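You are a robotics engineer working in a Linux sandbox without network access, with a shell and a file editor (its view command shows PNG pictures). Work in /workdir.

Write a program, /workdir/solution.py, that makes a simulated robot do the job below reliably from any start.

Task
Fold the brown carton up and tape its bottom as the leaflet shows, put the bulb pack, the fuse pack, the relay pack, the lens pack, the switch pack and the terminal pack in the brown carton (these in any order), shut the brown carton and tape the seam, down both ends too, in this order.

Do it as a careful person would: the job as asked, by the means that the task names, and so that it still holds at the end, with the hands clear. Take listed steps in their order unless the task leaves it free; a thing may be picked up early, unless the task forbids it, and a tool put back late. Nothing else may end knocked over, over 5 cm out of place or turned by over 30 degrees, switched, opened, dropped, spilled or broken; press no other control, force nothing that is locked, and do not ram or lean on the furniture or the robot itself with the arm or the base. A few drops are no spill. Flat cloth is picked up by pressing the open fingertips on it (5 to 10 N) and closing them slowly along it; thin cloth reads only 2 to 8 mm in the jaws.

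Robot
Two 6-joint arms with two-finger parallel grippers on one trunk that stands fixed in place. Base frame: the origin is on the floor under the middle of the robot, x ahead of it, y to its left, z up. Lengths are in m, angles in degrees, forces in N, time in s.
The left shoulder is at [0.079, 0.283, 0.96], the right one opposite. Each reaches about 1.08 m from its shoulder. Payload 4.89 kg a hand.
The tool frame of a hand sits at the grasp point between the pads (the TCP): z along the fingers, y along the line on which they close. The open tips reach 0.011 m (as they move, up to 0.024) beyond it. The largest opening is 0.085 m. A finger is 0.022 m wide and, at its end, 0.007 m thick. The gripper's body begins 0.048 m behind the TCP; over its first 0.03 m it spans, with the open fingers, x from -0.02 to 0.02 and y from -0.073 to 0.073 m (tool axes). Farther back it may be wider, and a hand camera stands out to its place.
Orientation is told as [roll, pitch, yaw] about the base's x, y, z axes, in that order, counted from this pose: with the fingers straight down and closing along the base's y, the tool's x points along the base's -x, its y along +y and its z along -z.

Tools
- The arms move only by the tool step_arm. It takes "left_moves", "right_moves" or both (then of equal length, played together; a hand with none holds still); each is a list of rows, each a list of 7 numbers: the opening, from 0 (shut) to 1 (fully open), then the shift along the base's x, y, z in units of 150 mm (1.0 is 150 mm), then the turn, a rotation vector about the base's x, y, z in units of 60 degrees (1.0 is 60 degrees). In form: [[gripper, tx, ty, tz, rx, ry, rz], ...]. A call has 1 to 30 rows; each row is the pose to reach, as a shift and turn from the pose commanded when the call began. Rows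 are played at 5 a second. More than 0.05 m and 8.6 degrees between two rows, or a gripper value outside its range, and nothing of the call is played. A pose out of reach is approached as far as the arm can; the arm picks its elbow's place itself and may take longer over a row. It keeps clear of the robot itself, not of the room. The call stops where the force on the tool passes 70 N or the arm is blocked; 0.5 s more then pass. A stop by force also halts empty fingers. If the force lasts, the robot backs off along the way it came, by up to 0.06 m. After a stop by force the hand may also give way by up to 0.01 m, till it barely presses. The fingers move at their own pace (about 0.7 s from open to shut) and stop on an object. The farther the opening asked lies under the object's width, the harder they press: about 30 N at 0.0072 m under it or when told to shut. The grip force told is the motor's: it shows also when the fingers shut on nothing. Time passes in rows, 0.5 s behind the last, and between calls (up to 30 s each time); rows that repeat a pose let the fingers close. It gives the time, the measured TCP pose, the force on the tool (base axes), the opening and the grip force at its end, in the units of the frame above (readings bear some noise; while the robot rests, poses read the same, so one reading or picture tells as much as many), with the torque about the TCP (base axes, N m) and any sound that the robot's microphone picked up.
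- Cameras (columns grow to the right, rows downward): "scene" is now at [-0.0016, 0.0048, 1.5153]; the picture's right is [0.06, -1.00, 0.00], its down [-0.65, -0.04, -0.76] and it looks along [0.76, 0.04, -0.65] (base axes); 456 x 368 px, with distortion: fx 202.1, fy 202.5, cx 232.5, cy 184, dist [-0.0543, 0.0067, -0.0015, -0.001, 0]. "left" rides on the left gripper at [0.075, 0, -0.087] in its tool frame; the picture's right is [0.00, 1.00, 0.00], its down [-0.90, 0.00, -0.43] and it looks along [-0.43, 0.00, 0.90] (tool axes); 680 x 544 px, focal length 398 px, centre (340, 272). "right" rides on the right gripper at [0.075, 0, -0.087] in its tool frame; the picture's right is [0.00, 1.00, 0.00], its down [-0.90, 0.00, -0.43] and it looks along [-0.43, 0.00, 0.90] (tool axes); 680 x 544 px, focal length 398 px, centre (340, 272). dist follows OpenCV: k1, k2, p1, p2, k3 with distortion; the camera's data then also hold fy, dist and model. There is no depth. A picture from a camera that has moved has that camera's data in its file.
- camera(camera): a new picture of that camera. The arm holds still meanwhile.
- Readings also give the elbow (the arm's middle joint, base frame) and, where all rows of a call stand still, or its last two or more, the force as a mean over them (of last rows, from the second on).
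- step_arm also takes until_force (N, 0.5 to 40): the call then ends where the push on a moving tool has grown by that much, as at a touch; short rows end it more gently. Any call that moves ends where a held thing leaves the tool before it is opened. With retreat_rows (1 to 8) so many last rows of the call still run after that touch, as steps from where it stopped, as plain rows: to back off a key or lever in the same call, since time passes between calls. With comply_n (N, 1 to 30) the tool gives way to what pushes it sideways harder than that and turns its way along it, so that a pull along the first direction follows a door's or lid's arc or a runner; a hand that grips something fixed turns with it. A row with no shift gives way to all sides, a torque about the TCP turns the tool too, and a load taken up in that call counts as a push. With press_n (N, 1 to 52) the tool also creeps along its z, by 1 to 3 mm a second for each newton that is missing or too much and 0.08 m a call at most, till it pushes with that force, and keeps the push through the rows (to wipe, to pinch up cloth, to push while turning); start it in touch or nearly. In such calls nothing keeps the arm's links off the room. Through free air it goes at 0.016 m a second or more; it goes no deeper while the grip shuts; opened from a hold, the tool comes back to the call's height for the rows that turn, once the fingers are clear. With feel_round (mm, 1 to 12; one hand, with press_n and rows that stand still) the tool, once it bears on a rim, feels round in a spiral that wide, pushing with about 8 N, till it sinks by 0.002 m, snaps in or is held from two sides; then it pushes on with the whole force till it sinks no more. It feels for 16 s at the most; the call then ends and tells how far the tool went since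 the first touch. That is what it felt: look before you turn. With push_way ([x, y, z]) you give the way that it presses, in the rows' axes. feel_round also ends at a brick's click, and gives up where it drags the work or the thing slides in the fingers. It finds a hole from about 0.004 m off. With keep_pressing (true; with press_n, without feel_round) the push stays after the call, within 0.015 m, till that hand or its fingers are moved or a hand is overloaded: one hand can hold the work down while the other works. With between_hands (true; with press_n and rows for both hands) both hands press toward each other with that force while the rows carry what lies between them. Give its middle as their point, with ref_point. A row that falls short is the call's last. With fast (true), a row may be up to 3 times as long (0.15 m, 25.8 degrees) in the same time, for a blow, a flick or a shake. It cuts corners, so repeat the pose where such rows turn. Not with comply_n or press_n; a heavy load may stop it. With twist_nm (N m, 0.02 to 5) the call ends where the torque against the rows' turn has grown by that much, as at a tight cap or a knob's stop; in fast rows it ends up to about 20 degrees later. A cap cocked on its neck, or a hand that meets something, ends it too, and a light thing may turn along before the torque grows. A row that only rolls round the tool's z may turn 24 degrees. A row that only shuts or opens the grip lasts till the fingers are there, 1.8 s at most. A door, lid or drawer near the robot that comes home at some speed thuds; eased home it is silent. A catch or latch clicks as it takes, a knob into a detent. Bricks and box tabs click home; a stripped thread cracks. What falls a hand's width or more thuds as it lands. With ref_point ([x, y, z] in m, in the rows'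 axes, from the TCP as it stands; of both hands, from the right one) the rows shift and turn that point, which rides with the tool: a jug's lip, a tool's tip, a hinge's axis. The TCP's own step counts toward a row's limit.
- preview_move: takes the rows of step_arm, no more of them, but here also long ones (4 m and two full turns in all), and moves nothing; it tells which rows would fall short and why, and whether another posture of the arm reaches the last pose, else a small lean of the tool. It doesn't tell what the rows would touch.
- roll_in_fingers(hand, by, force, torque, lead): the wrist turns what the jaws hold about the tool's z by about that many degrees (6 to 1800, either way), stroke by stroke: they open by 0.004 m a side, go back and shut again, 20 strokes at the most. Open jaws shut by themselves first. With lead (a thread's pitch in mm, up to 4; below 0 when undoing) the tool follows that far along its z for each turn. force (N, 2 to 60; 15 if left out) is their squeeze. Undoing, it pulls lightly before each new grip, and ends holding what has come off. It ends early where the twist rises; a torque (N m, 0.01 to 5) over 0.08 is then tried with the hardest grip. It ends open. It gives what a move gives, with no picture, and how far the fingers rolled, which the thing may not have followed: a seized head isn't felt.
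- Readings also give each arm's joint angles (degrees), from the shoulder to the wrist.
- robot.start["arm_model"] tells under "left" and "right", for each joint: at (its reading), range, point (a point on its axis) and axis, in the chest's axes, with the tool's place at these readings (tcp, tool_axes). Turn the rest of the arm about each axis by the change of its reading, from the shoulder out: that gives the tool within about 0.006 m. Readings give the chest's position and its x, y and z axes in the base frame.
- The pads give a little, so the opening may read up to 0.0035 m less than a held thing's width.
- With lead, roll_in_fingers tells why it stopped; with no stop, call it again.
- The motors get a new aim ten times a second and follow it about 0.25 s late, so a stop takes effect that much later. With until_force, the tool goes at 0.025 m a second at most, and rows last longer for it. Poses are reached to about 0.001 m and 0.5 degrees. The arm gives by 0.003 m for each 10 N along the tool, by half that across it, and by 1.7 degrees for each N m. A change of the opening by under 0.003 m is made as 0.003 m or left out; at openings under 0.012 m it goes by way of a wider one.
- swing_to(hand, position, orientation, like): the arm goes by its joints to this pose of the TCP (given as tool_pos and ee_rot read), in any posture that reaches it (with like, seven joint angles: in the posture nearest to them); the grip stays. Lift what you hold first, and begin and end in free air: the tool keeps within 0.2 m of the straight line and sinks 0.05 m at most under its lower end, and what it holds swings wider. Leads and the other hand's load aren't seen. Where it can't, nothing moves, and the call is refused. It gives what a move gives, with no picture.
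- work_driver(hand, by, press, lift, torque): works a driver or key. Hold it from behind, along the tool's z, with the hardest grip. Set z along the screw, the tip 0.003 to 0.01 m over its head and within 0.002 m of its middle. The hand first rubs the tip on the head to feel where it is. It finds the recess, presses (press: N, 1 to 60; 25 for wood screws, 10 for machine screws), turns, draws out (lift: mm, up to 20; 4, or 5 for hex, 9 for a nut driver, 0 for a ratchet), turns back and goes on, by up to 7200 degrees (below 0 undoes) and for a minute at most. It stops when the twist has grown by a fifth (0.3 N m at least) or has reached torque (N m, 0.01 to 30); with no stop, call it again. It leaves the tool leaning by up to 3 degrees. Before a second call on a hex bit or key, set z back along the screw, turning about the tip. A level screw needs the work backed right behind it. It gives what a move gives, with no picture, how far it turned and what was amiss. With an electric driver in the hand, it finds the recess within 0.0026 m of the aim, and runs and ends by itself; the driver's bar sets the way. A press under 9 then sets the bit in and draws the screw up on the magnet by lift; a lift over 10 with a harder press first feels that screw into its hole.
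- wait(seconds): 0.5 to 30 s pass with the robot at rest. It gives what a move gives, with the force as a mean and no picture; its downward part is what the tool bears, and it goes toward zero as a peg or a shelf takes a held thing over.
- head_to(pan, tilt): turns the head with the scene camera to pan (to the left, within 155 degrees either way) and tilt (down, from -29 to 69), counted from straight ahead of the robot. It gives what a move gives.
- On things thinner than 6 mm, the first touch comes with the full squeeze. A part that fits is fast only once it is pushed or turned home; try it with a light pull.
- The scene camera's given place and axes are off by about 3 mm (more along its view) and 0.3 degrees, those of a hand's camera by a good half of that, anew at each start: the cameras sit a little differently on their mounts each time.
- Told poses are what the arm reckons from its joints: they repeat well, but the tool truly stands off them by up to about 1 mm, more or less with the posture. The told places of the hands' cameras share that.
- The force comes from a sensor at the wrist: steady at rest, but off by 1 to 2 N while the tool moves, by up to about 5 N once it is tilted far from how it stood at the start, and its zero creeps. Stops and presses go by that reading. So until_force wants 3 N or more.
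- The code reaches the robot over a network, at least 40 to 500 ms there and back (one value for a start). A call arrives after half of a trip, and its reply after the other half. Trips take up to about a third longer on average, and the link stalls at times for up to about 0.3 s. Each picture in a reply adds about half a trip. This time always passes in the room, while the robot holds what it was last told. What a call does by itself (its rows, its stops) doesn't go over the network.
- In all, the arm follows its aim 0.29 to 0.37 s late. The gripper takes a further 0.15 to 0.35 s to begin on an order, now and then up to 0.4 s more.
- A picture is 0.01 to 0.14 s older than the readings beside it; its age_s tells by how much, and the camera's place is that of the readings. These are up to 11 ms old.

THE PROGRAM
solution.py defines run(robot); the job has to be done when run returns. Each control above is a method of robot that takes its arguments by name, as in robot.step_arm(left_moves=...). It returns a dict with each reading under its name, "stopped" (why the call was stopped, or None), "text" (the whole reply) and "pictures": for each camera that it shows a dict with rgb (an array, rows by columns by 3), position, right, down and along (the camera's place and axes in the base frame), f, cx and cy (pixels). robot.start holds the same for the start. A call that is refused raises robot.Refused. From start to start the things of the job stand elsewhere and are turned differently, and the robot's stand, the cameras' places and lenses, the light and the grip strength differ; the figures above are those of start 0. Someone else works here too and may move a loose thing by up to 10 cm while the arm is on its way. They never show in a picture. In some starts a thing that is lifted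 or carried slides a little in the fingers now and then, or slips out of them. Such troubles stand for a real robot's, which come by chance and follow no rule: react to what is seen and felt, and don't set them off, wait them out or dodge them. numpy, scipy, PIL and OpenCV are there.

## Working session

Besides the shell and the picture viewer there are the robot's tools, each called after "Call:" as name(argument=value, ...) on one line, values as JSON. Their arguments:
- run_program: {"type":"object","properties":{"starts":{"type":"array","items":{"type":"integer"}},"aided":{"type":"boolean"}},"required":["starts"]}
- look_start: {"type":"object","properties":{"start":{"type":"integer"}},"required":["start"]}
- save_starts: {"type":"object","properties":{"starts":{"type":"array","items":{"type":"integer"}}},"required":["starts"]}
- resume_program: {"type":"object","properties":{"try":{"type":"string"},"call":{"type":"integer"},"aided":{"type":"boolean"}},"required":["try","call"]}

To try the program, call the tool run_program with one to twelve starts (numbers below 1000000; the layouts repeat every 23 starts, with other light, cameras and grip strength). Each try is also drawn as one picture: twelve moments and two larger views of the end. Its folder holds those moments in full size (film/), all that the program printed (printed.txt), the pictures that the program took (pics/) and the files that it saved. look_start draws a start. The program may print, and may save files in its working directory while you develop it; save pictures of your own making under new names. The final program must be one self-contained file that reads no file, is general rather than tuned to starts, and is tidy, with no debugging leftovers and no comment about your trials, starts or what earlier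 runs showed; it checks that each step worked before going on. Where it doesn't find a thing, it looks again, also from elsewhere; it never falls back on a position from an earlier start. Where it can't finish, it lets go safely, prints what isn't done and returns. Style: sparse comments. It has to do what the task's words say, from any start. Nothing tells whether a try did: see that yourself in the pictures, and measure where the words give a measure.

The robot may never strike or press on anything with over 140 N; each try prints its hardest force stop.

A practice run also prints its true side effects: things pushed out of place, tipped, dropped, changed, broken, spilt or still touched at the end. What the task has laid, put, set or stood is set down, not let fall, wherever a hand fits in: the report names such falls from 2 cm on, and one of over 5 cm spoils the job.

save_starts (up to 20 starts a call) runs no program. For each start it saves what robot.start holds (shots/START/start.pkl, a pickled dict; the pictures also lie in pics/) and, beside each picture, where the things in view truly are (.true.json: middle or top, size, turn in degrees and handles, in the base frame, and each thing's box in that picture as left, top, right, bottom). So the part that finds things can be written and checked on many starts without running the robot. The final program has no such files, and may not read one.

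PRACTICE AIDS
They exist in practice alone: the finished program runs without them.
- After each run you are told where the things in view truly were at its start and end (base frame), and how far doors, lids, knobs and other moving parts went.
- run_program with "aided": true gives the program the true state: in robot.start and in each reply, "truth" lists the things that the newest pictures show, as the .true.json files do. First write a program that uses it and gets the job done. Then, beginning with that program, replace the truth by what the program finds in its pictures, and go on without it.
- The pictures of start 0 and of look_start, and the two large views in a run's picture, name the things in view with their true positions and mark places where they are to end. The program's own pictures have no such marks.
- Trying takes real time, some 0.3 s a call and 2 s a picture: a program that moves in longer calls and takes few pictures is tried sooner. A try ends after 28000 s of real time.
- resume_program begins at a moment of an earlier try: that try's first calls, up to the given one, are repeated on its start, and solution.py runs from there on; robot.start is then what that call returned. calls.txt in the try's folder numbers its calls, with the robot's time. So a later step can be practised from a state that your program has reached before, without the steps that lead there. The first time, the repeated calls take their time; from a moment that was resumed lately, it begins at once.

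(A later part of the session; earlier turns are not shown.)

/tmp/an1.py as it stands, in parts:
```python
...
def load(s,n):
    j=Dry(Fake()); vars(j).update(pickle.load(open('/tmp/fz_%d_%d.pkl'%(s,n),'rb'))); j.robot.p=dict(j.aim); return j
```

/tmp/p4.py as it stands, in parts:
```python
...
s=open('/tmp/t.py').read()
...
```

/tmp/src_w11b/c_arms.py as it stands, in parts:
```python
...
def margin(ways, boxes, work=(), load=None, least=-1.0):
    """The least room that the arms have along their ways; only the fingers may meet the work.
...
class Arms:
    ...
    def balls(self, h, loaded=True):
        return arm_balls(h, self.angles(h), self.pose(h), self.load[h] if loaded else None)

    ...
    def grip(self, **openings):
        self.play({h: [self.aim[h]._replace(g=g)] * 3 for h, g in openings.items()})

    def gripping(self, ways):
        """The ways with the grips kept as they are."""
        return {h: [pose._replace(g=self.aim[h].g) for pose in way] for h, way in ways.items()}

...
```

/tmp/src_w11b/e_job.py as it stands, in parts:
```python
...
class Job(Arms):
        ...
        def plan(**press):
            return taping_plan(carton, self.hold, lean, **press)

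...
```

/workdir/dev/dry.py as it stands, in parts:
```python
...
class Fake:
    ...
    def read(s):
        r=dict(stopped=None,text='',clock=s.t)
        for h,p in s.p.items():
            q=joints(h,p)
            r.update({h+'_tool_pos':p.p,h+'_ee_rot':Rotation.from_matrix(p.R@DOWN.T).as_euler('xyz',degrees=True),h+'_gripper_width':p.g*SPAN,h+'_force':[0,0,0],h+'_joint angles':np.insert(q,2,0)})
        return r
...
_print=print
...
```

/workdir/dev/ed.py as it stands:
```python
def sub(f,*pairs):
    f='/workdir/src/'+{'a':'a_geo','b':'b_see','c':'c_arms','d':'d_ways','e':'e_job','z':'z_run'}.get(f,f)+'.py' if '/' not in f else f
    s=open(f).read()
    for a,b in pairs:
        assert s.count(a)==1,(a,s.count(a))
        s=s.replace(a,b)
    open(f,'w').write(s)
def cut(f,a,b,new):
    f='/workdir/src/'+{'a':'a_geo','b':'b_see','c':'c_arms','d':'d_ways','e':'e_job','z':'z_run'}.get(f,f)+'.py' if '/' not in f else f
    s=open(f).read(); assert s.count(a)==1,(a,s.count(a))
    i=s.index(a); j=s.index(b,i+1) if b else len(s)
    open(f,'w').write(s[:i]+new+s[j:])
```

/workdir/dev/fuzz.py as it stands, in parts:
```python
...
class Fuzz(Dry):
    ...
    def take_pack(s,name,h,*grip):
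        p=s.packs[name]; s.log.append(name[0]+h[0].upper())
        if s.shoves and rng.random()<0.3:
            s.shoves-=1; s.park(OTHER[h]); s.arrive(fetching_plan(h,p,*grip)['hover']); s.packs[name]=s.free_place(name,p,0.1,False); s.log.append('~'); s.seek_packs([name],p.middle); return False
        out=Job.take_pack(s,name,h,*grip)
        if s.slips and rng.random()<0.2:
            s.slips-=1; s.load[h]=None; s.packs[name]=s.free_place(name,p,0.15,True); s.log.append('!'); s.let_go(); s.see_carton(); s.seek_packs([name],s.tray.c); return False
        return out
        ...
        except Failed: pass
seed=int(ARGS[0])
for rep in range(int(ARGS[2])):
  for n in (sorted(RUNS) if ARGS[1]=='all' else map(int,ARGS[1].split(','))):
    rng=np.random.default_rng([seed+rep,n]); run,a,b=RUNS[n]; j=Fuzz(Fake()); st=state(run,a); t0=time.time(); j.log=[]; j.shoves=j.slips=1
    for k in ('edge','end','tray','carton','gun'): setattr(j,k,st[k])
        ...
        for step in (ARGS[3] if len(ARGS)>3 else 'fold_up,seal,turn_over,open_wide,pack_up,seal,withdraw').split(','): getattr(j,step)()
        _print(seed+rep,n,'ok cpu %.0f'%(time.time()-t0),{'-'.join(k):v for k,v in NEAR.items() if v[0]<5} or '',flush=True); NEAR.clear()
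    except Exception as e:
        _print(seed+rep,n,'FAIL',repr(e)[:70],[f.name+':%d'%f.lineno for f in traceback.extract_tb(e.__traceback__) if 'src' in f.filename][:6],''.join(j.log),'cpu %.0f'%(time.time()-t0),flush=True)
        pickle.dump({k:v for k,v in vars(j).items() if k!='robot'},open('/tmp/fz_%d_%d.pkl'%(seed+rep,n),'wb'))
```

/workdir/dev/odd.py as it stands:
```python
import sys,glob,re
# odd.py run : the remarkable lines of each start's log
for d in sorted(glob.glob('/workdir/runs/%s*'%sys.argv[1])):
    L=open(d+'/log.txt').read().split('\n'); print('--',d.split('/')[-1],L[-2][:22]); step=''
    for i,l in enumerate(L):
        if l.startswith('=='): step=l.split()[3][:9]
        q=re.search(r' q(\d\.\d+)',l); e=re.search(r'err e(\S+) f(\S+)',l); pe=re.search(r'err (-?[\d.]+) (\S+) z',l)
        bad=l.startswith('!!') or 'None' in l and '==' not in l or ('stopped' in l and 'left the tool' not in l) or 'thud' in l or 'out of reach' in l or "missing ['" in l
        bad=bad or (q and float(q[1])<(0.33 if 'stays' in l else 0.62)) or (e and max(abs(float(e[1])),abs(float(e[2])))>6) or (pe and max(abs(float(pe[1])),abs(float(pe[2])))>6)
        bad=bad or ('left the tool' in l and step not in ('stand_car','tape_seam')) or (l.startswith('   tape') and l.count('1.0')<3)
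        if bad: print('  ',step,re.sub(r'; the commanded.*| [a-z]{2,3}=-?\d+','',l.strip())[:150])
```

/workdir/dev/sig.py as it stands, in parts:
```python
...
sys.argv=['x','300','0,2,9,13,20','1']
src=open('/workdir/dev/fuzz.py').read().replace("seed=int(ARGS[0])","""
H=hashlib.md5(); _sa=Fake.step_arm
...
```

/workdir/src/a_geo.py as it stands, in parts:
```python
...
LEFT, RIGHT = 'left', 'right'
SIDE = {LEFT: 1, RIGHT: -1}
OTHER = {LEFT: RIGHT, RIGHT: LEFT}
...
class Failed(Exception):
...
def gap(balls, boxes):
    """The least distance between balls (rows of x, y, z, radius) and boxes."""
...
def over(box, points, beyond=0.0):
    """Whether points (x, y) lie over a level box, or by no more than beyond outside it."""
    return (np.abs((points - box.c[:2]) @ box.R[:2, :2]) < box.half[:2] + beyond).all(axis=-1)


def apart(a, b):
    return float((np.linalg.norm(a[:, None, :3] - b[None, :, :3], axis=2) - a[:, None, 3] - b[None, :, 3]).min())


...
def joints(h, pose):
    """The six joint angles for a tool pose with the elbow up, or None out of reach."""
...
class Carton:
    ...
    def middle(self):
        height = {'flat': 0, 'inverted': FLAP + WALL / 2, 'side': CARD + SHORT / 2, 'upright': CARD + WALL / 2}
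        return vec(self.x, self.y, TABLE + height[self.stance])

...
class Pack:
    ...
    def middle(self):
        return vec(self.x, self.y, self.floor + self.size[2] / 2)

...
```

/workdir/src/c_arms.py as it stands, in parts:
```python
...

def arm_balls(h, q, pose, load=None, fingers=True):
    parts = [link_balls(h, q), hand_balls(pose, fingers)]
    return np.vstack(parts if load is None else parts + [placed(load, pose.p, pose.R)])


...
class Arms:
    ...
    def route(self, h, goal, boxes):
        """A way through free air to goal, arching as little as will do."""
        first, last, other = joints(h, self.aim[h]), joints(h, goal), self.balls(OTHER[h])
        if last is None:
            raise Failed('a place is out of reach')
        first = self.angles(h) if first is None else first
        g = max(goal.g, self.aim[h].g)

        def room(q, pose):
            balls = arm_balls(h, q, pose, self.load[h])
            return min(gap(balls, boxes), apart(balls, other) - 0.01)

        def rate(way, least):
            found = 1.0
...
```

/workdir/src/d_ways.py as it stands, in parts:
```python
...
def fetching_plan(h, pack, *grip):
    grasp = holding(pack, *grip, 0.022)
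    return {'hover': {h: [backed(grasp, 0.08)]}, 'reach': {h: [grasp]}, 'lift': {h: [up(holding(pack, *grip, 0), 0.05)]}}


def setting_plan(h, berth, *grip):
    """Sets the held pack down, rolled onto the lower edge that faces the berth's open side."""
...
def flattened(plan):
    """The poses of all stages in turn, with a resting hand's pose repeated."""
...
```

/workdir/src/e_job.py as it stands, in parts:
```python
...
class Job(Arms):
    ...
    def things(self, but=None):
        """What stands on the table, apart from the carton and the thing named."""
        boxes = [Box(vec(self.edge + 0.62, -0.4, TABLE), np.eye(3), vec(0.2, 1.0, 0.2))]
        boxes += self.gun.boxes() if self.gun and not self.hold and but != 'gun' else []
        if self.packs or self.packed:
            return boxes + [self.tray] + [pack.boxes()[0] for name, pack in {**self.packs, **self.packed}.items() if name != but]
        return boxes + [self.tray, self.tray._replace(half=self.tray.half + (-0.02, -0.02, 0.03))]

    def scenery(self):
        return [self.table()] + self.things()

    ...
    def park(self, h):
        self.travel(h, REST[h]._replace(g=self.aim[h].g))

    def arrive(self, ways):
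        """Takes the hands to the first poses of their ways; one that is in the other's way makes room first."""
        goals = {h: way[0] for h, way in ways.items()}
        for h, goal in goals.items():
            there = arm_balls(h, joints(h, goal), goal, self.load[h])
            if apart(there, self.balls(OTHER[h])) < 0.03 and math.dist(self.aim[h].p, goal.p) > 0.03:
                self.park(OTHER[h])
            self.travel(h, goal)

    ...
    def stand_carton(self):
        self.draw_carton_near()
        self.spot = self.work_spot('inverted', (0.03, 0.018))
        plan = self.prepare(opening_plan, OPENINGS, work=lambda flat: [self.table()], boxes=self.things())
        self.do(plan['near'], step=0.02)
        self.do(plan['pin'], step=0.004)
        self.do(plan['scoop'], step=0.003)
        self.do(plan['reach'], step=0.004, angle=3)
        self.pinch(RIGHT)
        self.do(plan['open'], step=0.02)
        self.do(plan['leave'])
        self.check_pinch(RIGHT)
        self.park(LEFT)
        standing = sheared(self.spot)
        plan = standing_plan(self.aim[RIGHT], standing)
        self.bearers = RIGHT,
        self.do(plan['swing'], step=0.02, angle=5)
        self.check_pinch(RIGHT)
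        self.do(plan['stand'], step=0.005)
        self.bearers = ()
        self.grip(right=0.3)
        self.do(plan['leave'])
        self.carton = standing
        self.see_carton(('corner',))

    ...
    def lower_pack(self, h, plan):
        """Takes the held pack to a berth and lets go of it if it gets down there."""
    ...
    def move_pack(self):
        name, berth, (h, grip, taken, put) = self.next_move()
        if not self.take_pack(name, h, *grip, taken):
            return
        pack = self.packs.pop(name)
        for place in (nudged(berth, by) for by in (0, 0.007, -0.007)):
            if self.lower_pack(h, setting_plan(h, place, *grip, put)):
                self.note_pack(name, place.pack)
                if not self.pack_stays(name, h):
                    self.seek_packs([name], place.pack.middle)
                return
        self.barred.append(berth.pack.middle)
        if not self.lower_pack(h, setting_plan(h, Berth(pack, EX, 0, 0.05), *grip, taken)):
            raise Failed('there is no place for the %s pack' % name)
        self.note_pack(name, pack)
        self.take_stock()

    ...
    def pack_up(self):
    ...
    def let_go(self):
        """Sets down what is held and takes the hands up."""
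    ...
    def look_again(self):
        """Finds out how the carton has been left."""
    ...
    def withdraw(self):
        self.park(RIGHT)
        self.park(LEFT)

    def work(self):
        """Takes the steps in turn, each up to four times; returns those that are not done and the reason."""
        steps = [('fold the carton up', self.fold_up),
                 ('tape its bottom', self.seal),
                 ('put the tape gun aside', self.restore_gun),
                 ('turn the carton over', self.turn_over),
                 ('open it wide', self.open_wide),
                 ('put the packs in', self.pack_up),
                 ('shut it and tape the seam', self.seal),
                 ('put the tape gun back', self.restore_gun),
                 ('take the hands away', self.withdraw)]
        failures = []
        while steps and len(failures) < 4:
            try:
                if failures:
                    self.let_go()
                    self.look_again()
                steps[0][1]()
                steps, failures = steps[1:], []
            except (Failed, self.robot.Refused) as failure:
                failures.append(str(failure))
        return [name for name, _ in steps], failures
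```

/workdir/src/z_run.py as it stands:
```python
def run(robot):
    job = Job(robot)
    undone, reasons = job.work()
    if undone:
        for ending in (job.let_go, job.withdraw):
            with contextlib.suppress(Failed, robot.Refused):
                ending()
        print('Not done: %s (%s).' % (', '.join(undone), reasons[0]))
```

```bash
cd /workdir; cat src/a_geo.py; sed -n 325,398p src/e_job.py
```

```text
"""Folds up a carton, tapes its bottom, packs it, shuts it and tapes its top, with two arms."""
import contextlib
import itertools
import math
import re
from collections import namedtuple
from dataclasses import dataclass, replace
from functools import partial

import cv2
import numpy as np
from scipy.ndimage import gaussian_filter1d, median_filter
from scipy.spatial.transform import Rotation

EX, EY, EZ = np.eye(3)
DOWN = np.diag([-1.0, 1.0, -1.0])
LEFT, RIGHT = 'left', 'right'
SIDE = {LEFT: 1, RIGHT: -1}
OTHER = {LEFT: RIGHT, RIGHT: LEFT}
TABLE = 0.72
LONG, SHORT, WALL, FLAP, CARD = 0.21, 0.15, 0.096, 0.076, 0.0036
PACK = (0.052, 0.042, 0.036)
SPAN = 0.085
CAMERA = np.array([0.075, 0, -0.087])

Pose = namedtuple('Pose', 'p R g')
Box = namedtuple('Box', 'c R half')


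class Failed(Exception):
    pass


class Slipped(Failed):
    pass


# ---------------------------------------------------------------- geometry

def vec(*a):
    return np.array(a, float)


def unit(v):
    return v / np.linalg.norm(v)


def sin(deg):
    return math.sin(math.radians(deg))


def cos(deg):
    return math.cos(math.radians(deg))


def cross(a, b):
    return vec(a[1] * b[2] - a[2] * b[1], a[2] * b[0] - a[0] * b[2], a[0] * b[1] - a[1] * b[0])


def wrap(deg, period=360):
    return (deg + period / 2) % period - period / 2


def heading(deg):
    return vec(cos(deg), sin(deg), 0)


def bearing(v):
    return math.degrees(math.atan2(v[1], v[0]))


def turn(axis, deg):
    x, y, z = unit(axis)
    k = np.array([[0, -z, y], [z, 0, -x], [-y, x, 0]])
    return np.eye(3) + sin(deg) * k + (1 - cos(deg)) * k @ k


def rotvec(R):
    return np.degrees(Rotation.from_matrix(R).as_rotvec())


def axes(x, y):
    return np.column_stack([x, y, cross(x, y)])


def frame(z, y):
    """Tool axes with the fingers along z, closing as nearly along y as that allows."""
    z = unit(z)
    y = unit(y - z * (y @ z))
    return np.column_stack([cross(y, z), y, z])


def leaning(yaw, lean):
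    """Tool axes with the fingers swung from straight down toward the heading yaw."""
    return frame(heading(yaw) * sin(lean) - EZ * cos(lean), heading(yaw + 90))


def shifted(pose, by, g=None):
    return Pose(pose.p + by, pose.R, pose.g if g is None else g)


def backed(pose, by, g=None):
    return shifted(pose, -by * pose.R[:, 2], g)


def carried(pose, R, source, target):
    """The pose that moves a held thing's point source to target and turns the thing by R."""
    return Pose(target + R @ (pose.p - source), R @ pose.R, pose.g)


def steps(a, b, most):
    return np.linspace(a, b, max(1, math.ceil(abs(b - a) / most)) + 1)[1:]


def tip_reach(g):
    """How far the fingertips stand beyond the TCP at the opening g."""
    return math.sqrt(0.0568 ** 2 - (g * SPAN / 2 - 0.0054) ** 2) - 0.032


def tips_at(point, R, g):
    return Pose(point - R[:, 2] * tip_reach(g), R, g)


def touching(point, normal, R, g):
    """The pose that sets the fingertips' nearest corner on the plane through point."""
    half = 0.011 * abs(R[:, 0] @ normal) + (g * SPAN / 2 + 0.007) * abs(R[:, 1] @ normal)
    return tips_at(point + normal * half, R, g)


def gap(balls, boxes):
    """The least distance between balls (rows of x, y, z, radius) and boxes."""
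    if not len(boxes) or not len(balls):
        return 1.0
    c, R, half = (np.array(v) for v in zip(*boxes))
    d = np.abs((balls[None, :, :3] - c[:, None]) @ R) - half[:, None]
    d = np.linalg.norm(np.maximum(d, 0), axis=2) + np.minimum(d.max(axis=2), 0)
    return float((d - balls[:, 3]).min())


def over(box, points, beyond=0.0):
    """Whether points (x, y) lie over a level box, or by no more than beyond outside it."""
    return (np.abs((points - box.c[:2]) @ box.R[:2, :2]) < box.half[:2] + beyond).all(axis=-1)


def apart(a, b):
    return float((np.linalg.norm(a[:, None, :3] - b[None, :, :3], axis=2) - a[:, None, 3] - b[None, :, 3]).min())


def placed(balls, p, R):
    return np.column_stack([balls[:, :3] @ R.T + p, balls[:, 3]])


# ---------------------------------------------------------------- the arms

UPPER, FORE, OFFSET, WRIST, TOOL = 0.425, 0.392, 0.134, 0.1, 0.242
LIMITS = np.array([[-170, 170], [-95, 112], [2, 164], [-66, 273], [-170, 170], [-175, 175]])
BODY = np.array([[0, 0, -0.26, 0.046], [0, 0, -0.21, 0.044], [0, 0, -0.165, 0.042], [0, 0, -0.125, 0.04],
                 [0, 0, -0.1, 0.034], [-0.046, 0, -0.094, 0.016], [-0.046, 0, -0.112, 0.016],
                 [0.08, 0, -0.098, 0.018], [0.058, 0, -0.11, 0.01],
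                 [0, 0.052, -0.088, 0.019], [0, -0.052, -0.088, 0.019]])


def shoulder(h):
    return vec(0.06, 0.42 * SIDE[h], 0.96)


def joints(h, pose):
    """The six joint angles for a tool pose with the elbow up, or None out of reach."""
    k, (x, y, z) = SIDE[h], pose.R.T
    d = pose.p - TOOL * z - shoulder(h)
    radius = math.hypot(d[0], d[1])
    if radius < 0.2:
        return None
    head = bearing(d) + k * math.degrees(math.asin(OFFSET / radius))
    ahead, across = heading(head), heading(head + 90)
    link = unit(cross(z, across))
    d = d - WRIST * link
    far, high = d @ ahead, d[2]
    c = (far ** 2 + high ** 2 - UPPER ** 2 - FORE ** 2) / (2 * UPPER * FORE)
    if abs(c) > 1:
        return None
    bend = math.degrees(math.acos(c))
    lift = bearing((high, far)) - bearing((UPPER + FORE * c, FORE * sin(bend)))
    return vec(-k * head, lift, bend, (lift + bend + bearing((link @ ahead, link[2])) + 76) % 360 - 76,
               bearing((-k * z @ across, z @ cross(across, link))), -k * bearing((-link @ x, link @ y)))


def chain(h, q):
    """Elbow, forearm end, first wrist point, wrist, the arm plane's outer normal and the tool axes."""
    k = SIDE[h]
    ahead, across = heading(-k * q[0]), heading(90 - k * q[0])
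    elbow = shoulder(h) + UPPER * (ahead * sin(q[1]) + EZ * cos(q[1]))
    end = elbow + FORE * (ahead * sin(q[1] + q[2]) + EZ * cos(q[1] + q[2]))
    rise = q[3] - q[1] - q[2]
    link = ahead * cos(rise) + EZ * sin(rise)
    z = cross(across, link) * sin(q[4]) - k * across * cos(q[4])
    x = k * cross(z, link) * sin(q[5]) - link * cos(q[5])
    first = end - k * across * OFFSET
    return elbow, end, first, first + WRIST * link, k * across, axes(x, cross(z, x))


def tool_pose(h, q, g):
    *_, wrist, _, R = chain(h, q)
    return Pose(wrist + TOOL * R[:, 2], R, g)


def freedom(q):
    """Room left to the reach and the joint limits, in metres or their like."""
    stretch = math.sqrt(UPPER ** 2 + FORE ** 2 + 2 * UPPER * FORE * cos(q[2]))
    limit = min((q - LIMITS[:, 0]).min(), (LIMITS[:, 1] - q).min(), q[4] - 12, 168 - q[4])
    return min(UPPER + FORE - stretch, limit * 0.0025)


def hand_balls(pose, fingers=True):
    w = pose.g * SPAN / 2
    tip = tip_reach(pose.g)
    rows = [(0.036 + w * 0.55, -0.066, 0.016), (0.016 + w, tip - 0.06, 0.017)]
    if fingers:
        rows += [(0.006 + w, tip - 0.035, 0.012), (0.002 + w, tip - 0.02, 0.01), (0.001 + w, tip - 0.008, 0.008)]
    pairs = [(0, s * y, z, r) for y, z, r in rows for s in (1, -1)]
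    return placed(np.vstack([BODY, pairs]), pose.p, pose.R)


def link_balls(h, q):
    elbow, end, first, wrist, out, _ = chain(h, q)
    rows = [(*(elbow + (end - elbow) * t), 0.046) for t in np.linspace(0.15, 1, 7)]
    rows += [(*(shoulder(h) + (elbow - shoulder(h)) * t - out * 0.138), 0.1) for t in np.linspace(0.4, 1, 5)]
    rows += [(*p, 0.047) for p in (end + out * 0.015, (end + first) / 2, first * 1.2 - wrist * 0.2, (first + wrist) / 2)]
    return np.array(rows + [(*elbow, 0.07)])


# ---------------------------------------------------------------- the things

FLAPS = {'near': ('short', -1), 'far': ('short', 1), 'right': ('long', -1), 'left': ('long', 1)}


@dataclass(frozen=True)
class Carton:
    """The walls' middle, the seam's heading, the corner angle and how far the upper flaps are folded in.

    The seam runs along e from the near flap to the far one, and f points to the left of it."""
    x: float
    y: float
    yaw: float
    stance: str = 'inverted'
    corner: float = 90.0
    near: float = 0.0
    far: float = 0.0
    right: float = 0.0
    left: float = 0.0

    @property
    def e(self):
        return heading(self.yaw)

    @property
    def f(self):
        return heading(self.yaw + 90)

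    @property
    def middle(self):
        height = {'flat': 0, 'inverted': FLAP + WALL / 2, 'side': CARD + SHORT / 2, 'upright': CARD + WALL / 2}
        return vec(self.x, self.y, TABLE + height[self.stance])

    def at(self, e, f, z):
        return self.middle + self.e * e + self.f * f + EZ * z

    def on_lid(self, e, f, z):
        return self.at(e, f, WALL / 2 + CARD + z)

    @property
    def inside(self):
        return Box(self.middle, axes(self.e, self.f), vec(LONG, SHORT, WALL) / 2)

    def crease(self, name):
        """Middle, direction and outward normal of an upper flap's crease."""
        kind, k = FLAPS[name]
        d = heading(self.yaw + self.corner)
        if kind == 'long':
            return self.middle + k * d * SHORT / 2 + EZ * WALL / 2, self.e, k * self.f
        return self.at(k * LONG / 2, 0, WALL / 2 - 0.004), d, k * cross(d, EZ)

    def flap(self, name, angle=None):
        """The crease's middle and direction, the way up the flap and its outer normal."""
        angle = getattr(self, name) if angle is None else angle
        crease, along, out = self.crease(name)
        return crease, along, EZ * cos(angle) - out * sin(angle), out * cos(angle) + EZ * sin(angle)

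    def boxes(self):
        e, f, mid, R = self.e, self.f, self.middle, axes(self.e, self.f)
        if self.stance == 'flat':
            layers = [(-0.075, 0.105, 0.124, 0.0018, 0.0018), (0.075, 0.105, 0.124, 0.009, 0.003),
                      (-0.105, 0.075, 0.12, 0.0075, 0.003)]
            return [Box(mid + e * s + EZ * z, R, vec(a, b, c)) for s, a, b, z, c in layers]
        if self.stance == 'side':
            return [Box(mid - f * (FLAP - CARD) / 2, R, vec(LONG / 2 + CARD, (WALL + FLAP + CARD) / 2, SHORT / 2 + CARD))]
        out = []
        for name, (kind, _) in FLAPS.items():
            half = (LONG if kind == 'long' else SHORT) / 2
            crease, along, normal = self.crease(name)
            foot = TABLE + 0.004 * (kind == 'short')
            out.append(Box(vec(*crease[:2], (foot + crease[2]) / 2) + normal * CARD / 2, np.column_stack([along, normal, EZ]),
                           vec(half + 0.002, CARD / 2, (crease[2] - foot) / 2)))
            *_, up, normal = self.flap(name)
            out.append(Box(crease + up * FLAP / 2 + normal * CARD / 2, np.column_stack([along, normal, up]),
                           vec(half - 0.0025, CARD / 2, FLAP / 2)))
        return out


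@dataclass(frozen=True)
class Pack:
    x: float
    y: float
    yaw: float
    floor: float
    size: tuple = PACK

    @property
    def middle(self):
        return vec(self.x, self.y, self.floor + self.size[2] / 2)

    def boxes(self):
        return [Box(self.middle, turn(EZ, self.yaw), vec(*self.size) / 2)]


# The tape gun's own axes: x along the handle toward the head, y toward the roll, z along the roll's axis.
HANDLE, ROLL, ROLLER = vec(0.045, 0, 0.004), vec(0.129, 0.027, 0), vec(0.2345, -0.032, 0)
ROLLER_RADIUS = 0.012
GUN_BALLS = np.array([[-0.045, 0, 0, 0.02], [0, 0, 0, 0.02], [0.07, 0.02, 0, 0.03], [0.129, 0.027, 0, 0.059],
                      [0.19, 0, 0, 0.04], [0.2345, -0.032, 0, 0.028]])


@dataclass(frozen=True)
class Gun:
    """The handle's middle and heading; side is -1 if the gun lies upside down, and 0 if only its roll has been made out.

    A gun that stands does so on its roll's rim and its handle's end."""
    x: float
    y: float
    yaw: float
    side: int = 1
    stands: bool = False

    @property
    def middle(self):
        return vec(self.x, self.y, TABLE + 0.029)

    @property
    def R(self):
        return turn(EZ, self.yaw) @ turn(EY, -21 * self.stands) @ turn(EX, -90 * self.stands)

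    def at(self, point):
        return self.middle + self.R @ (point * (1, self.side, 1))

    def boxes(self):
        parts = [(0.005, 0, -0.011 * (self.side < 0), 0.066, 0.011, 0.017), (0.129, 0.027, 0, 0.055, 0.055, 0.029),
                 (0.21, -0.015, 0, 0.04, 0.035, 0.029)] + [(0.08, 0.005, 0, 0.052, 0.028, 0.029)] * (self.side < 0)
        return [Box(self.at(vec(*part[:3])), self.R, vec(*part[3:])) for part in parts]


class Handle(Gun):
    def boxes(self):
        return super().boxes()[:1]
            if gun:
                break
            roll = find_roll(*views, self.on_table(0.06) & (MAP[..., 1] > -0.8), self.carton.boxes() + self.things()[-2:]) or roll
        if not gun and not roll:
            raise Failed('the tape gun was not found')
        self.gun = gun or roll

    def take_gun(self):
        for _ in range(3):
            self.see_gun()
            if self.gun.side < 1 or self.gun.stands:
                raise Failed('the tape gun does not lie ready')
            grasp = on_handle(self.gun, GUN_LEAN)
            if margin({RIGHT: [backed(grasp, 0.12), grasp]}, [self.table(), self.tray] + self.carton.boxes()) < -0.003:
                raise Failed('there is no room to take the tape gun')
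            self.low_way(grasp, gun_hold(GUN_LEAN + GUN_SAG))
            self.travel(RIGHT, backed(grasp, 0.12))
            if fit_gun(self.views(RIGHT), self.gun, 0.003)[1] > 0.6:
                break
        else:
            raise Failed('the tape gun does not stay in place')
        self.move(RIGHT, grasp, step=0.02, guard=12)
        self.grip_handle()
        self.gun_place, self.hold = self.gun, gun_hold(GUN_LEAN + GUN_SAG)
        self.load[RIGHT] = gun_balls(self.hold)
        self.move(RIGHT, up(grasp, 0.01, 0), step=0.005)
        self.move(RIGHT, up(grasp, 0.05, 0), step=0.015)

    def grip_handle(self):
        self.grip(right=0.0)
        if not 0.015 < self.width(RIGHT) < 0.042:
            raise Failed('the handle of the tape gun is not in the fingers')

    def grip_gun_anew(self):
        """Lets the fingers slide down the handle of a gun that has come to stand on its roller."""
        hand, self.load[RIGHT] = self.aim[RIGHT], None
        ahead = hand.R @ self.hold.R[:, 0]
        slid = (TABLE + ROLLER_RADIUS - (hand.p + hand.R @ self.hold.roller)[2]) / ahead[2]
        self.move(RIGHT, shifted(hand, ahead * slid, 0.31), step=0.008, guard=30)
        self.grip_handle()
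        self.load[RIGHT] = gun_balls(self.hold)

    def gun_rest(self):
        """The right hand with the held gun lying in its place."""
        R = turn(EZ, self.gun_place.yaw) @ self.hold.R.T
        return Pose(self.gun_place.at(ROLLER) - R @ self.hold.roller, R, 0)

    def put_gun_down(self):
        rest = self.gun_rest()
        self.travel(RIGHT, up(rest, 0.036))
        self.move(RIGHT, rest, step=0.004)
        self.gun, self.hold, self.load[RIGHT] = self.gun_place, None, None
        self.grip(right=0.6)
        self.move(RIGHT, backed(rest, 0.11, 0.6))

    def check_loads(self):
        try:
            super().check_loads()
        except Slipped:
            if self.hold:
                hand = self.pose(RIGHT)
                self.gun, self.hold = Gun(*hand.p[:2], bearing(hand.R @ self.hold.R[:, 0])), None
            raise

    def low_way(self, start, hold):
        """The way for the gun from start to the far end of the seam; fails if there is none."""
        def rate(way, least):
            return min(margin({RIGHT: way}, [self.table()], least=least),
                       margin({RIGHT: way}, self.things('gun') + self.carton.boxes(), load={RIGHT: gun_balls(hold)}, least=least))

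        return choose((bringing_way(self.carton, hold, start, (self.edge + 0.18, self.carton.y - aside), yaw)
                       for yaw in (-80, -60, -40) for aside in (0.38, 0.42)), rate, 0.008)

    def fetch_gun(self):
```

```bash
cd /workdir; cp -r src /tmp/src_w12; cat > /tmp/e1.py <<'EOF'
exec(open('/workdir/dev/ed.py').read())
sub('c',("""def arm_balls(h, q,""","""def posture(h, pose):
    q = joints(h, pose)
    if q is None:
        raise Failed('a place is out of reach')
    return q


def arm_balls(h, q,"""),
("""        first, last, other = joints(h, self.aim[h]), joints(h, goal), self.balls(OTHER[h])
        if last is None:
            raise Failed('a place is out of reach')
""","""        first, last, other = joints(h, self.aim[h]), posture(h, goal), self.balls(OTHER[h])
"""))
sub('e',("arm_balls(h, joints(h, goal), goal, self.load[h])","arm_balls(h, posture(h, goal), goal, self.load[h])"),
("""            if self.lower_pack(h, setting_plan(h, place, *grip, put)):
""","""            plan = setting_plan(h, place, *grip, put)
            if margin(flattened(plan), []) > -0.003 and self.lower_pack(h, plan):
"""),
("except (Failed, self.robot.Refused) as failure:","except Exception as failure:"))
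sub('z',("contextlib.suppress(Failed, robot.Refused)","contextlib.suppress(Exception)"))
EOF
python3 /tmp/e1.py
cat > /tmp/rooms.py <<'EOF'
import sys
A=sys.argv[1:]
src=open('/workdir/dev/fuzz.py').read()
src=src.replace("seed=int(ARGS[0])","""
_nm=Job.next_move
def nm(s):
    name,berth,(h,grip,taken,put)=out=_nm(s)
    boxes=s.things(name)+s.carton.boxes()
    r=margin(flattened(setting_plan(h,berth,*grip,put)),boxes); fr=margin(flattened(setting_plan(h,berth,*grip,put)),[])
    t=margin(flattened(fetching_plan(h,s.packs[name],*grip,taken)),boxes)
    inn=over(s.carton.inside,berth.pack.middle[:2])
    s.rooms=getattr(s,'rooms',[])+['%s%s%d:%d/%d/%d'%(h[0].upper(),('m' if berth.roll==0 else 'o') if inn else 'r',grip[1],t*1000,r*1000,min(99,fr*1000))]
    return out
Fuzz.next_move=nm
seed=int(ARGS[0])""").replace("{'-'.join(k):v for k,v in NEAR.items() if v[0]<5} or ''","*j.rooms").replace("j.shoves=j.slips=1","j.shoves=j.slips=0")
exec(src)
EOF
python3 /tmp/rooms.py 300 all 1 upright,pack_up
```

```text
300 0 ok cpu 8 Ro6:10/13/94 Ro-20:7/12/27 Ro-26:10/4/80 Lr15:12/22/99 Ro-20:10/12/69 Lr15:10/10/99 Rm-14:6/1/65 Lr15:13/22/99 Rm-14:6/1/75
300 1 ok cpu 3 Ro6:10/13/99 Ro6:10/13/87 Ro6:10/13/99 Ro6:10/13/65 Rm6:9/2/99 Rm-20:10/1/99
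300 2 ok cpu 3 Ro6:10/13/99 Ro6:10/13/99 Ro6:10/13/99 Ro-20:10/12/99 Lr30:12/8/99 Rm6:10/2/99 Lr15:13/8/99 Rm6:10/2/89
300 3 ok cpu 2 Ro6:10/13/99 Ro6:10/13/83 Ro6:10/13/99 Ro-20:10/12/99 Rm-26:8/0/72 Lm6:10/2/24
300 4 ok cpu 3 Ro6:10/13/98 Ro6:10/13/81 Ro-14:7/8/75 Lo6:10/5/5 Lr15:11/8/99 Rm6:10/2/99 Lr0:13/8/99 Rm6:10/2/68
300 5 ok cpu 2 Ro6:10/13/99 Ro6:10/13/87 Ro6:10/13/99 Ro6:10/13/65 Rm6:10/2/99 Rm-14:3/1/99
300 6 ok cpu 4 Ro6:10/13/99 Ro6:10/13/99 Lr15:10/28/99 Ro6:26/13/99 Lr0:10/24/93 Ro6:26/13/99 Lr30:10/28/99 Rm6:26/2/99 Lr15:10/28/99 Rm6:26/2/99
300 7 ok cpu 6 Ro6:10/13/94 Ro-20:10/12/27 Ro-14:9/8/72 Lo6:10/13/19 Lr15:10/9/99 Rm-14:6/1/65 Lr15:10/9/99 Rm-14:6/1/75
300 8 ok cpu 2 Ro6:10/13/99 Ro6:10/13/84 Ro6:10/13/99 Ro6:10/13/63 Rm6:10/2/99 Rm-14:2/1/99
300 9 ok cpu 9 Ro-20:10/12/62 Lr15:10/9/99 Ro-20:9/12/23 Lo6:10/13/13 Lr15:11/21/99 Ro-20:9/12/65 Lr15:10/9/99 Rm-14:6/1/65 Lr15:13/21/99 Rm-14:6/1/72
300 10 ok cpu 3 Ro6:10/13/99 Ro6:10/13/78 Ro6:10/13/99 Ro-20:10/12/99 Rm-20:9/1/66 Lm6:10/2/9
300 11 ok cpu 3 Ro6:10/13/99 Ro6:8/13/89 Ro6:10/13/99 Ro6:10/13/67 Rm6:10/2/99 Rm6:10/2/75
300 12 ok cpu 3 Ro6:10/13/99 Ro6:10/13/76 Ro6:10/13/99 Ro6:10/13/53 Rm6:10/2/99 Rm6:7/2/62
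300 13 ok cpu 2 Ro6:10/13/99 Ro-20:10/12/70 Ro-26:10/4/79 Lo6:10/13/56 Lm6:10/2/15 Lm6:10/2/15
300 14 ok cpu 4 Ro6:10/13/94 Ro-14:0/8/54 Ro-14:10/8/72 Ro-20:1/12/69 Rm-26:7/0/65 Lr15:13/13/99 Rm-20:2/1/47
300 15 ok cpu 2 Ro6:10/13/99 Ro6:10/13/83 Ro6:10/13/99 Ro-20:10/12/99 Rm-26:1/0/72 Lm6:10/2/22
300 16 ok cpu 3 Ro6:10/13/99 Ro6:10/13/96 Ro6:10/13/99 Ro-26:10/5/78 Lr30:11/8/99 Rm6:10/2/99 Lr15:13/8/99 Rm6:10/2/83
300 17 ok cpu 7 Ro6:10/13/99 Ro6:5/13/90 Ro-14:3/8/85 Lr30:10/9/99 Ro-26:5/5/69 Lr15:11/9/99 Rm-20:1/1/79 Lr30:10/9/99 Rm-20:1/1/72
300 18 ok cpu 2 Ro6:10/13/99 Ro6:10/13/90 Ro6:10/13/99 Ro6:10/13/69 Rm-14:10/1/78 Rm-26:10/0/91
300 19 ok cpu 2 Ro6:10/13/99 Ro6:10/13/86 Ro6:10/13/99 Ro-20:10/12/99 Rm-14:10/1/73 Rm-26:6/0/82
300 20 ok cpu 3 Ro0:0/3/99 Ro6:10/13/81 Ro6:10/13/99 Ro6:10/13/58 Rm6:8/2/99 Rm6:8/2/66
300 21 ok cpu 5 Ro6:10/13/65 Ro6:10/13/62 Ro-14:-2/8/84 Ro-26:9/5/22 Lr15:12/14/99 Rm-20:2/1/78 Lr15:13/10/99 Rm-20:4/1/25
300 22 ok cpu 3 Ro6:10/13/99 Ro6:10/13/80 Ro6:10/13/99 Ro6:10/13/58 Rm6:10/2/99 Rm-20:10/1/99
```

```bash
cd /workdir; (timeout 550 python3 dev/fuzz.py 400 all 2 | grep -v " ok " ; echo done1) & (timeout 550 python3 dev/fuzz.py 500 all 3 upright,pack_up | grep -v " ok "; echo done2); wait; dev/build work
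```

```text
500 10 FAIL Failed('there is no way for the right hand') ['pack_up:820', 'move_pack:786', 'view_of:138', 'arrive:100', 'travel:88', 'route:195'] tRsRlRrRfR! cpu 5
501 0 FAIL Failed('no hand can take a pack to the carton') ['pack_up:820', 'move_pack:785', 'next_move:734'] fRlRbRtL~tLrLrRsLsR! cpu 6
501 2 FAIL Failed('no hand can take a pack to the carton') ['pack_up:820', 'move_pack:785', 'next_move:734'] sR!tRrR~rRlRbLbRfLfR cpu 5
done2
done1
2450 lines
```

Call:
run_program(starts=[76])

```text
start 76: the program ran to its end; ended at 1366 s after 507 calls; force stops 0; side effects: none; picture: runs/069_start76/film.png
truly, at the start (base frame, m): brown carton middle [0.85, -0.121, 0.722], turned -97.0 degrees; bulb pack middle [0.876, 0.273, 0.742], turned 172.0 degrees; brown carton inside top [0.808, -0.116, 0.798], turned -97.0 degrees; fuse pack middle [0.791, 0.288, 0.742], turned 167.0 degrees; relay pack middle [0.862, 0.194, 0.742], turned 171.0 degrees; lens pack middle [0.777, 0.209, 0.742], turned 174.0 degrees; switch pack middle [0.848, 0.115, 0.742], turned 168.0 degrees; terminal pack middle [0.763, 0.13, 0.742], turned 170.0 degrees; green packing tray middle [0.819, 0.202, 0.726], turned 170.0 degrees; brown carton back bottom flap middle [0.745, -0.259, 0.731], turned to 0.0 degrees (shut 90.0, open 0.0); brown carton right bottom flap middle [0.745, -0.29, 0.724], turned to -0.0 degrees (shut 90.0, open 0.0); brown carton front bottom flap middle [0.764, -0.111, 0.722], turned to 0.0 degrees (shut 90.0, open 0.0); brown carton left bottom flap middle [0.772, -0.081, 0.728], turned to 0.0 degrees (shut 90.0, open 0.0); brown carton back wall middle [0.831, -0.27, 0.731], turned to 178.0 degrees (shut 90.0, open 0.0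)
truly, at the end (base frame, m): brown carton middle [0.843, -0.074, 0.77], turned -46.0 degrees
truly, parts that move: brown carton back bottom flap turns from 90 (shut) to 0 (open) degrees: 0 at the start, -14 to 90.3 on the way, 89.9 at the end; brown carton right bottom flap turns from 90 (shut) to 0 (open) degrees: -0 at the start, -0.8 to 90 on the way, 89.7 at the end; brown carton front bottom flap turns from 90 (shut) to 0 (open) degrees: 0 at the start, -0.1 to 90.3 on the way, 90 at the end; brown carton left bottom flap turns from 90 (shut) to 0 (open) degrees: 0 at the start, 0 to 90 on the way, 89.7 at the end; brown carton back wall turns from 90 (shut) to 0 (open) degrees: 178 at the start, 45 to 178 on the way, 91.8 at the end; brown carton left wall turns from 90 (shut) to 0 (open) degrees: 2 at the start, 2 to 135 on the way, 88.2 at the end; brown carton left top flap turns from 90 (shut) to 0 (open) degrees: 0 at the start, -0.5 to 91.9 on the way, 89.8 at the end; brown carton front top flap turns from 90 (shut) to 0 (open) degrees: 0 at the start, -34 to 90.2 on the way, 90.1 at the end
OK
```

```bash
cd /workdir; python3 dev/odd.py 069 | cut -c1-220 | head -40; grep -n "^==" runs/069_start76/log.txt | cut -c1-140 | sed -n 1,200p | grep -n -i "pack\|stock" | head -60; cat runs/069_start76/printed.txt | tail -3
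```

```text
-- 069_start76 == #507 t1366 end upr(
   tip_carto #186 see inv(0.7551 -0.1184 -52.3 c90 n90 f90 r90 l90) q0.30
   tip_carto #209 stopped in row 3 (right hand): the held thing left the tool
   tip_carto #217 see sid(0.7951 -0.1377 -87.1 c90 n0 f0 r0 l0) q0.54
   move_pack #256 stopped in row 3 (right hand): the held thing left the tool
   move_pack #275 stopped in row 3 (right hand): the held thing left the tool
   move_pack #294 stopped in row 3 (right hand): the held thing left the tool
   move_pack #332 stopped in row 3 (left hand): the held thing left the tool
   move_pack #351 stopped in row 3 (left hand): the held thing left the tool
   move_pack #370 stopped in row 3 (right hand): the held thing left the tool
13:60:== #243 t630 pack_up upr(0.7820 -0.1388 -49.5 c90 n0 f0 r-36 l-30) 21:03
14:67:== #247 t644 move_pack upr(0.7820 -0.1388 -49.5 c90 n0 f0 r-36 l-30) 21:04
15:73:== #267 t708 move_pack upr(0.7820 -0.1388 -49.5 c90 n0 f0 r-36 l-30) 21:05
16:79:== #285 t757 move_pack upr(0.7820 -0.1388 -49.5 c90 n0 f0 r-36 l-30) 21:06
17:85:== #306 t820 move_pack upr(0.7820 -0.1388 -49.5 c90 n0 f0 r-36 l-30) 21:07
18:90:== #324 t875 move_pack upr(0.7820 -0.1388 -49.5 c90 n0 f0 r-36 l-30) 21:08
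19:96:== #342 t924 move_pack upr(0.7820 -0.1388 -49.5 c90 n0 f0 r-36 l-30) 21:10
20:102:== #361 t968 move_pack upr(0.7820 -0.1388 -49.5 c90 n0 f0 r-36 l-30) 21:11
OK
```

View /workdir/runs/069_start76/film.png

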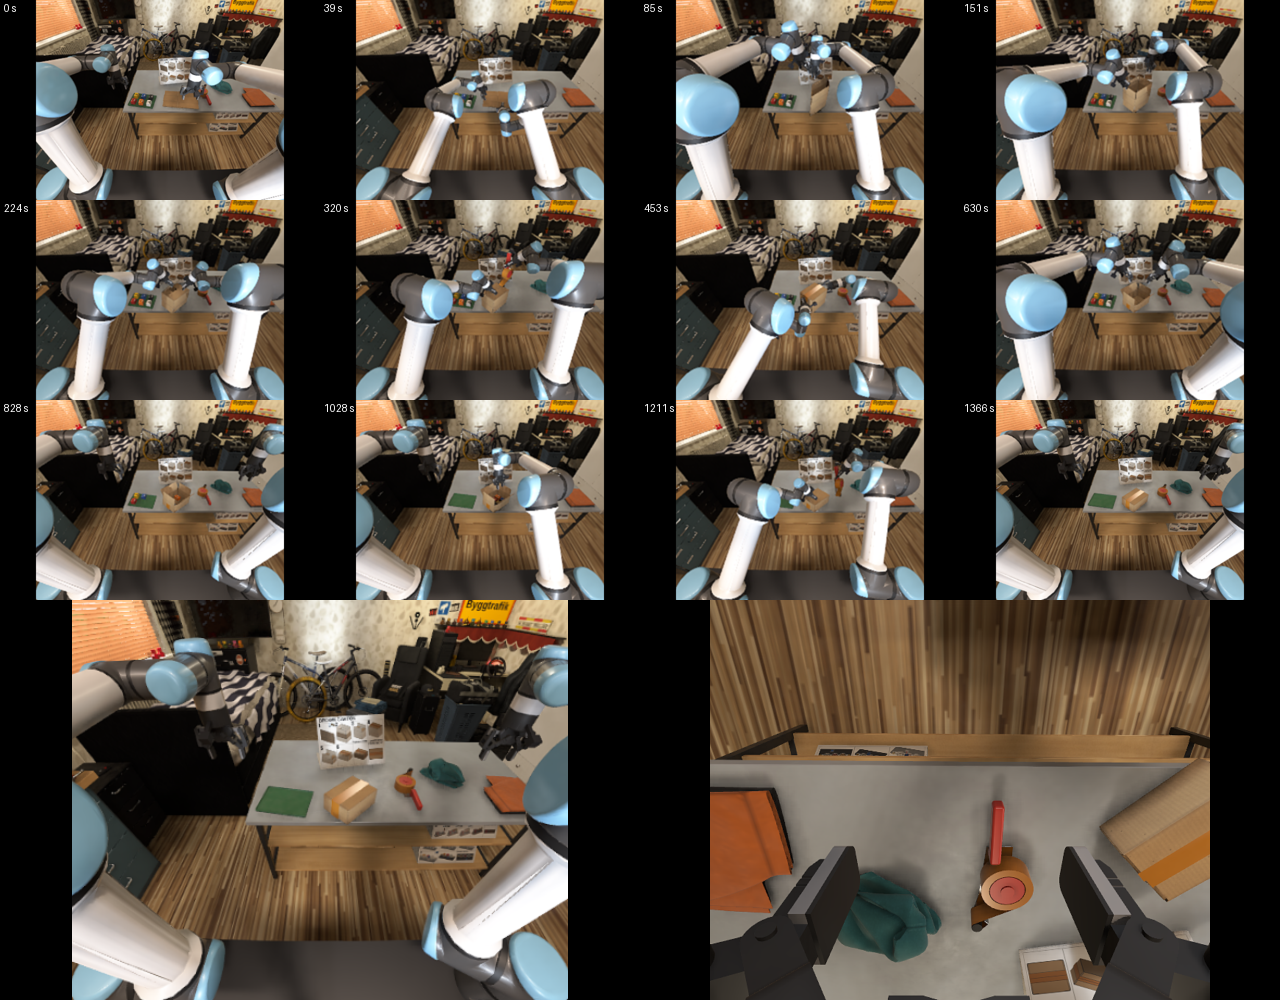

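```bash
cd /workdir; grep -n "see " runs/069_start76/log.txt | cut -c1-130
cat > /tmp/block.py <<'EOF'
import sys
src=open('/workdir/dev/fuzz.py').read()
src=src.replace("seed=int(ARGS[0])","""
def lower(s,h,plan):
    inside=over(s.carton.inside,plan['sink'][h][-1].p[:2])
    if inside and not getattr(s,'blocks',0) and not getattr(s,'blocked',0) and len(s.packed)>=3 and rng.random()<0.5:
        s.blocks=rng.integers(1,4); s.blocked=1
    if inside and getattr(s,'blocks',0):
        s.blocks-=1; s.log.append('#'); s.arrive(s.gripping(plan['hover'])); return False
    s.blocks=0
    return Job.lower_pack(s,h,plan)
Fuzz.lower_pack=lower
seed=int(ARGS[0])""").replace("{'-'.join(k):v for k,v in NEAR.items() if v[0]<5} or ''","''.join(j.log)").replace("j.shoves=j.slips=1","j.shoves=j.slips=0")
exec(src)
EOF
(timeout 550 python3 /tmp/block.py 600 all 3 upright,pack_up > /tmp/b1.txt) & (timeout 550 python3 /tmp/block.py 700 all 3 upright,pack_up > /tmp/b2.txt); wait; cat /tmp/b1.txt /tmp/b2.txt | grep -c " ok "; cat /tmp/b1.txt /tmp/b2.txt | grep " ok " | grep -c "###"; cat /tmp/b1.txt /tmp/b2.txt | grep -v " ok " | cut -c1-200
```

```text
4:   #31 see inv(0.7544 -0.1576 -47.8 c42 n0 f0 r0 l0) q0.83  
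7:   #48 see inv(0.7868 -0.1371 -45.8 c88 n0 f0 r0 l0) q0.75  
11:   #61 see inv(0.7700 -0.1256 -47.3 c90 n59 f67 r0 l0) q0.79  
15:   #85 see inv(0.7793 -0.1180 -47.7 c90 n90 f90 r90 l90) q0.79  
41:   #158 see inv(0.7739 -0.1085 -42.9 c90 n90 f90 r90 l90) q0.83  
48:   #186 see sid(0.7714 -0.1406 -87.0 c90 n0 f0 r0 l0) q0.81  
49:   #186 see inv(0.7551 -0.1184 -52.3 c90 n90 f90 r90 l90) q0.30  
53:   #217 see upr(0.7719 -0.1382 -88.3 c90 n0 f0 r0 l0) q0.69  
54:   #217 see sid(0.7951 -0.1377 -87.1 c90 n0 f0 r0 l0) q0.54  
57:   #231 see upr(0.7793 -0.1407 -48.3 c90 n0 f0 r0 l0) q0.74  
59:   #243 see upr(0.7820 -0.1388 -49.5 c90 n0 f0 r-36 l-30) q0.76  
108:   #387 see upr(0.7822 -0.1391 -49.3 c90 n0 f0 r-36 l-30) q0.76  
112:   #405 see upr(0.7819 -0.1390 -49.8 c90 n59 f59 r-36 l-30) q0.80  
116:   #429 see upr(0.7903 -0.1376 -46.8 c90 n90 f90 r90 l90) q0.90  
142:   #504 see upr(0.7863 -0.1276 -45.5 c90 n90 f90 r90 l90) q0.90  
135
47
602 0 FAIL Failed('there is no way for the right hand') ['pack_up:820', 'move_pack:800', 'take_stock:804', 'view_of:138', 'arrive:100', 'travel:88'] fRlRbRtLtR### cpu 5
700 0 FAIL Failed('there is no way for the right hand') ['pack_up:820', 'move_pack:800', 'take_stock:804', 'view_of:138', 'arrive:100', 'travel:88'] fRlRbRtLtR### cpu 5
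702 0 FAIL Failed('there is no way for the right hand') ['pack_up:820', 'move_pack:800', 'take_stock:804', 'view_of:138', 'arrive:100', 'travel:88'] fRlRbRtLtR### cpu 5
```

```bash
cd /workdir; cat > /tmp/trap.py <<'EOF'
import sys
F=sys.argv[1:]; sys.argv=['x','0','all','0']
exec(open('/workdir/dev/fuzz.py').read())
rng=np.random.default_rng(0)
for f in F:
    st=pickle.load(open('/tmp/fz_%s.pkl'%f,'rb'))
    def fresh():
        j=Fuzz(Fake()); j.__dict__.update(pickle.loads(pickle.dumps(st))); j.robot.p=dict(j.aim); j.reading=j.robot.read(); return j
    j=fresh()
    _print(f,{h:(j.aim[h].p.round(3),joints(h,j.aim[h]).round()) for h in SIDE},'apart %.3f'%apart(j.balls(LEFT),j.balls(RIGHT)),'gap %.3f'%gap(j.balls(RIGHT),j.scenery()+j.carton.boxes()))
    for seq in (['park(RIGHT)'],['park(LEFT)','park(RIGHT)'],['let_go()','look_again()'],['let_go()','look_again()','pack_up()']):
        j=fresh()
        try:
            for s in seq: eval('j.'+s)
            _print('  ',seq,'ok')
        except Exception as e: _print('  ',seq,s,repr(e))
EOF
python3 /tmp/trap.py 602_0 700_0 500_10
```

```text
602_0 {'left': (array([ 0.688, -0.029,  1.079]), array([ 22.,  27.,  74., 120.,  80., -26.])), 'right': (array([0.708, 0.021, 0.805]), array([  27.,   46.,   83.,  148.,   99., -154.]))} apart 0.033 gap 0.020
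   ['park(RIGHT)'] park(RIGHT) Failed('there is no way for the right hand')
   ['park(LEFT)', 'park(RIGHT)'] ok
   ['let_go()', 'look_again()'] ok
   ['let_go()', 'look_again()', 'pack_up()'] ok
700_0 {'left': (array([ 0.688, -0.029,  1.079]), array([ 22.,  27.,  74., 120.,  80., -26.])), 'right': (array([0.708, 0.021, 0.805]), array([  27.,   46.,   83.,  148.,   99., -154.]))} apart 0.033 gap 0.020
   ['park(RIGHT)'] park(RIGHT) Failed('there is no way for the right hand')
   ['park(LEFT)', 'park(RIGHT)'] ok
   ['let_go()', 'look_again()'] ok
   ['let_go()', 'look_again()', 'pack_up()'] ok
500_10 {'left': (array([ 0.644, -0.036,  1.079]), array([ 24.,  22.,  80., 122.,  80., -26.])), 'right': (array([0.738, 0.252, 0.81 ]), array([  41.,   78.,   18.,  107.,  106., -128.]))} apart 0.045 gap 0.059
   ['park(RIGHT)'] park(RIGHT) Failed('there is no way for the right hand')
   ['park(LEFT)', 'park(RIGHT)'] ok
   ['let_go()', 'look_again()'] look_again() Failed('there is no way for the right hand')
   ['let_go()', 'look_again()', 'pack_up()'] look_again() Failed('there is no way for the right hand')
```

```bash
cd /workdir; cat dev/sig.py | head -20; timeout 280 python3 dev/sig.py > /tmp/sig_a.txt 2>&1; cat > /tmp/e2.py <<'EOF'
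exec(open('/workdir/dev/ed.py').read())
sub('e',("""        goals = {h: way[0] for h, way in ways.items()}
""","""        goals = {h: way[0] for h, way in ways.items()}
        if len(goals) == 2 and self.aim[RIGHT].p[1] > goals[LEFT].p[1]:
            self.park(RIGHT)
"""))
EOF
python3 /tmp/e2.py; timeout 280 python3 dev/sig.py > /tmp/sig_b.txt 2>&1; diff /tmp/sig_a.txt /tmp/sig_b.txt | head -20; wc -l /tmp/sig_a.txt; head -3 /tmp/sig_a.txt
```

```text
import sys,hashlib
sys.argv=['x','300','0,2,9,13,20','1']
src=open('/workdir/dev/fuzz.py').read().replace("seed=int(ARGS[0])","""
H=hashlib.md5(); _sa=Fake.step_arm
def sa(s,**m):
    H.update(repr([(k,np.round(v,4).tolist()) for k,v in m.items()]).replace('-0.0,','0.0,').encode()); return _sa(s,**m)
Fake.step_arm=sa
seed=int(ARGS[0])""")
exec(src); _print(H.hexdigest())
6 /tmp/sig_a.txt
300 0 ok cpu 9 
300 2 ok cpu 9 
300 9 ok cpu 9 
```

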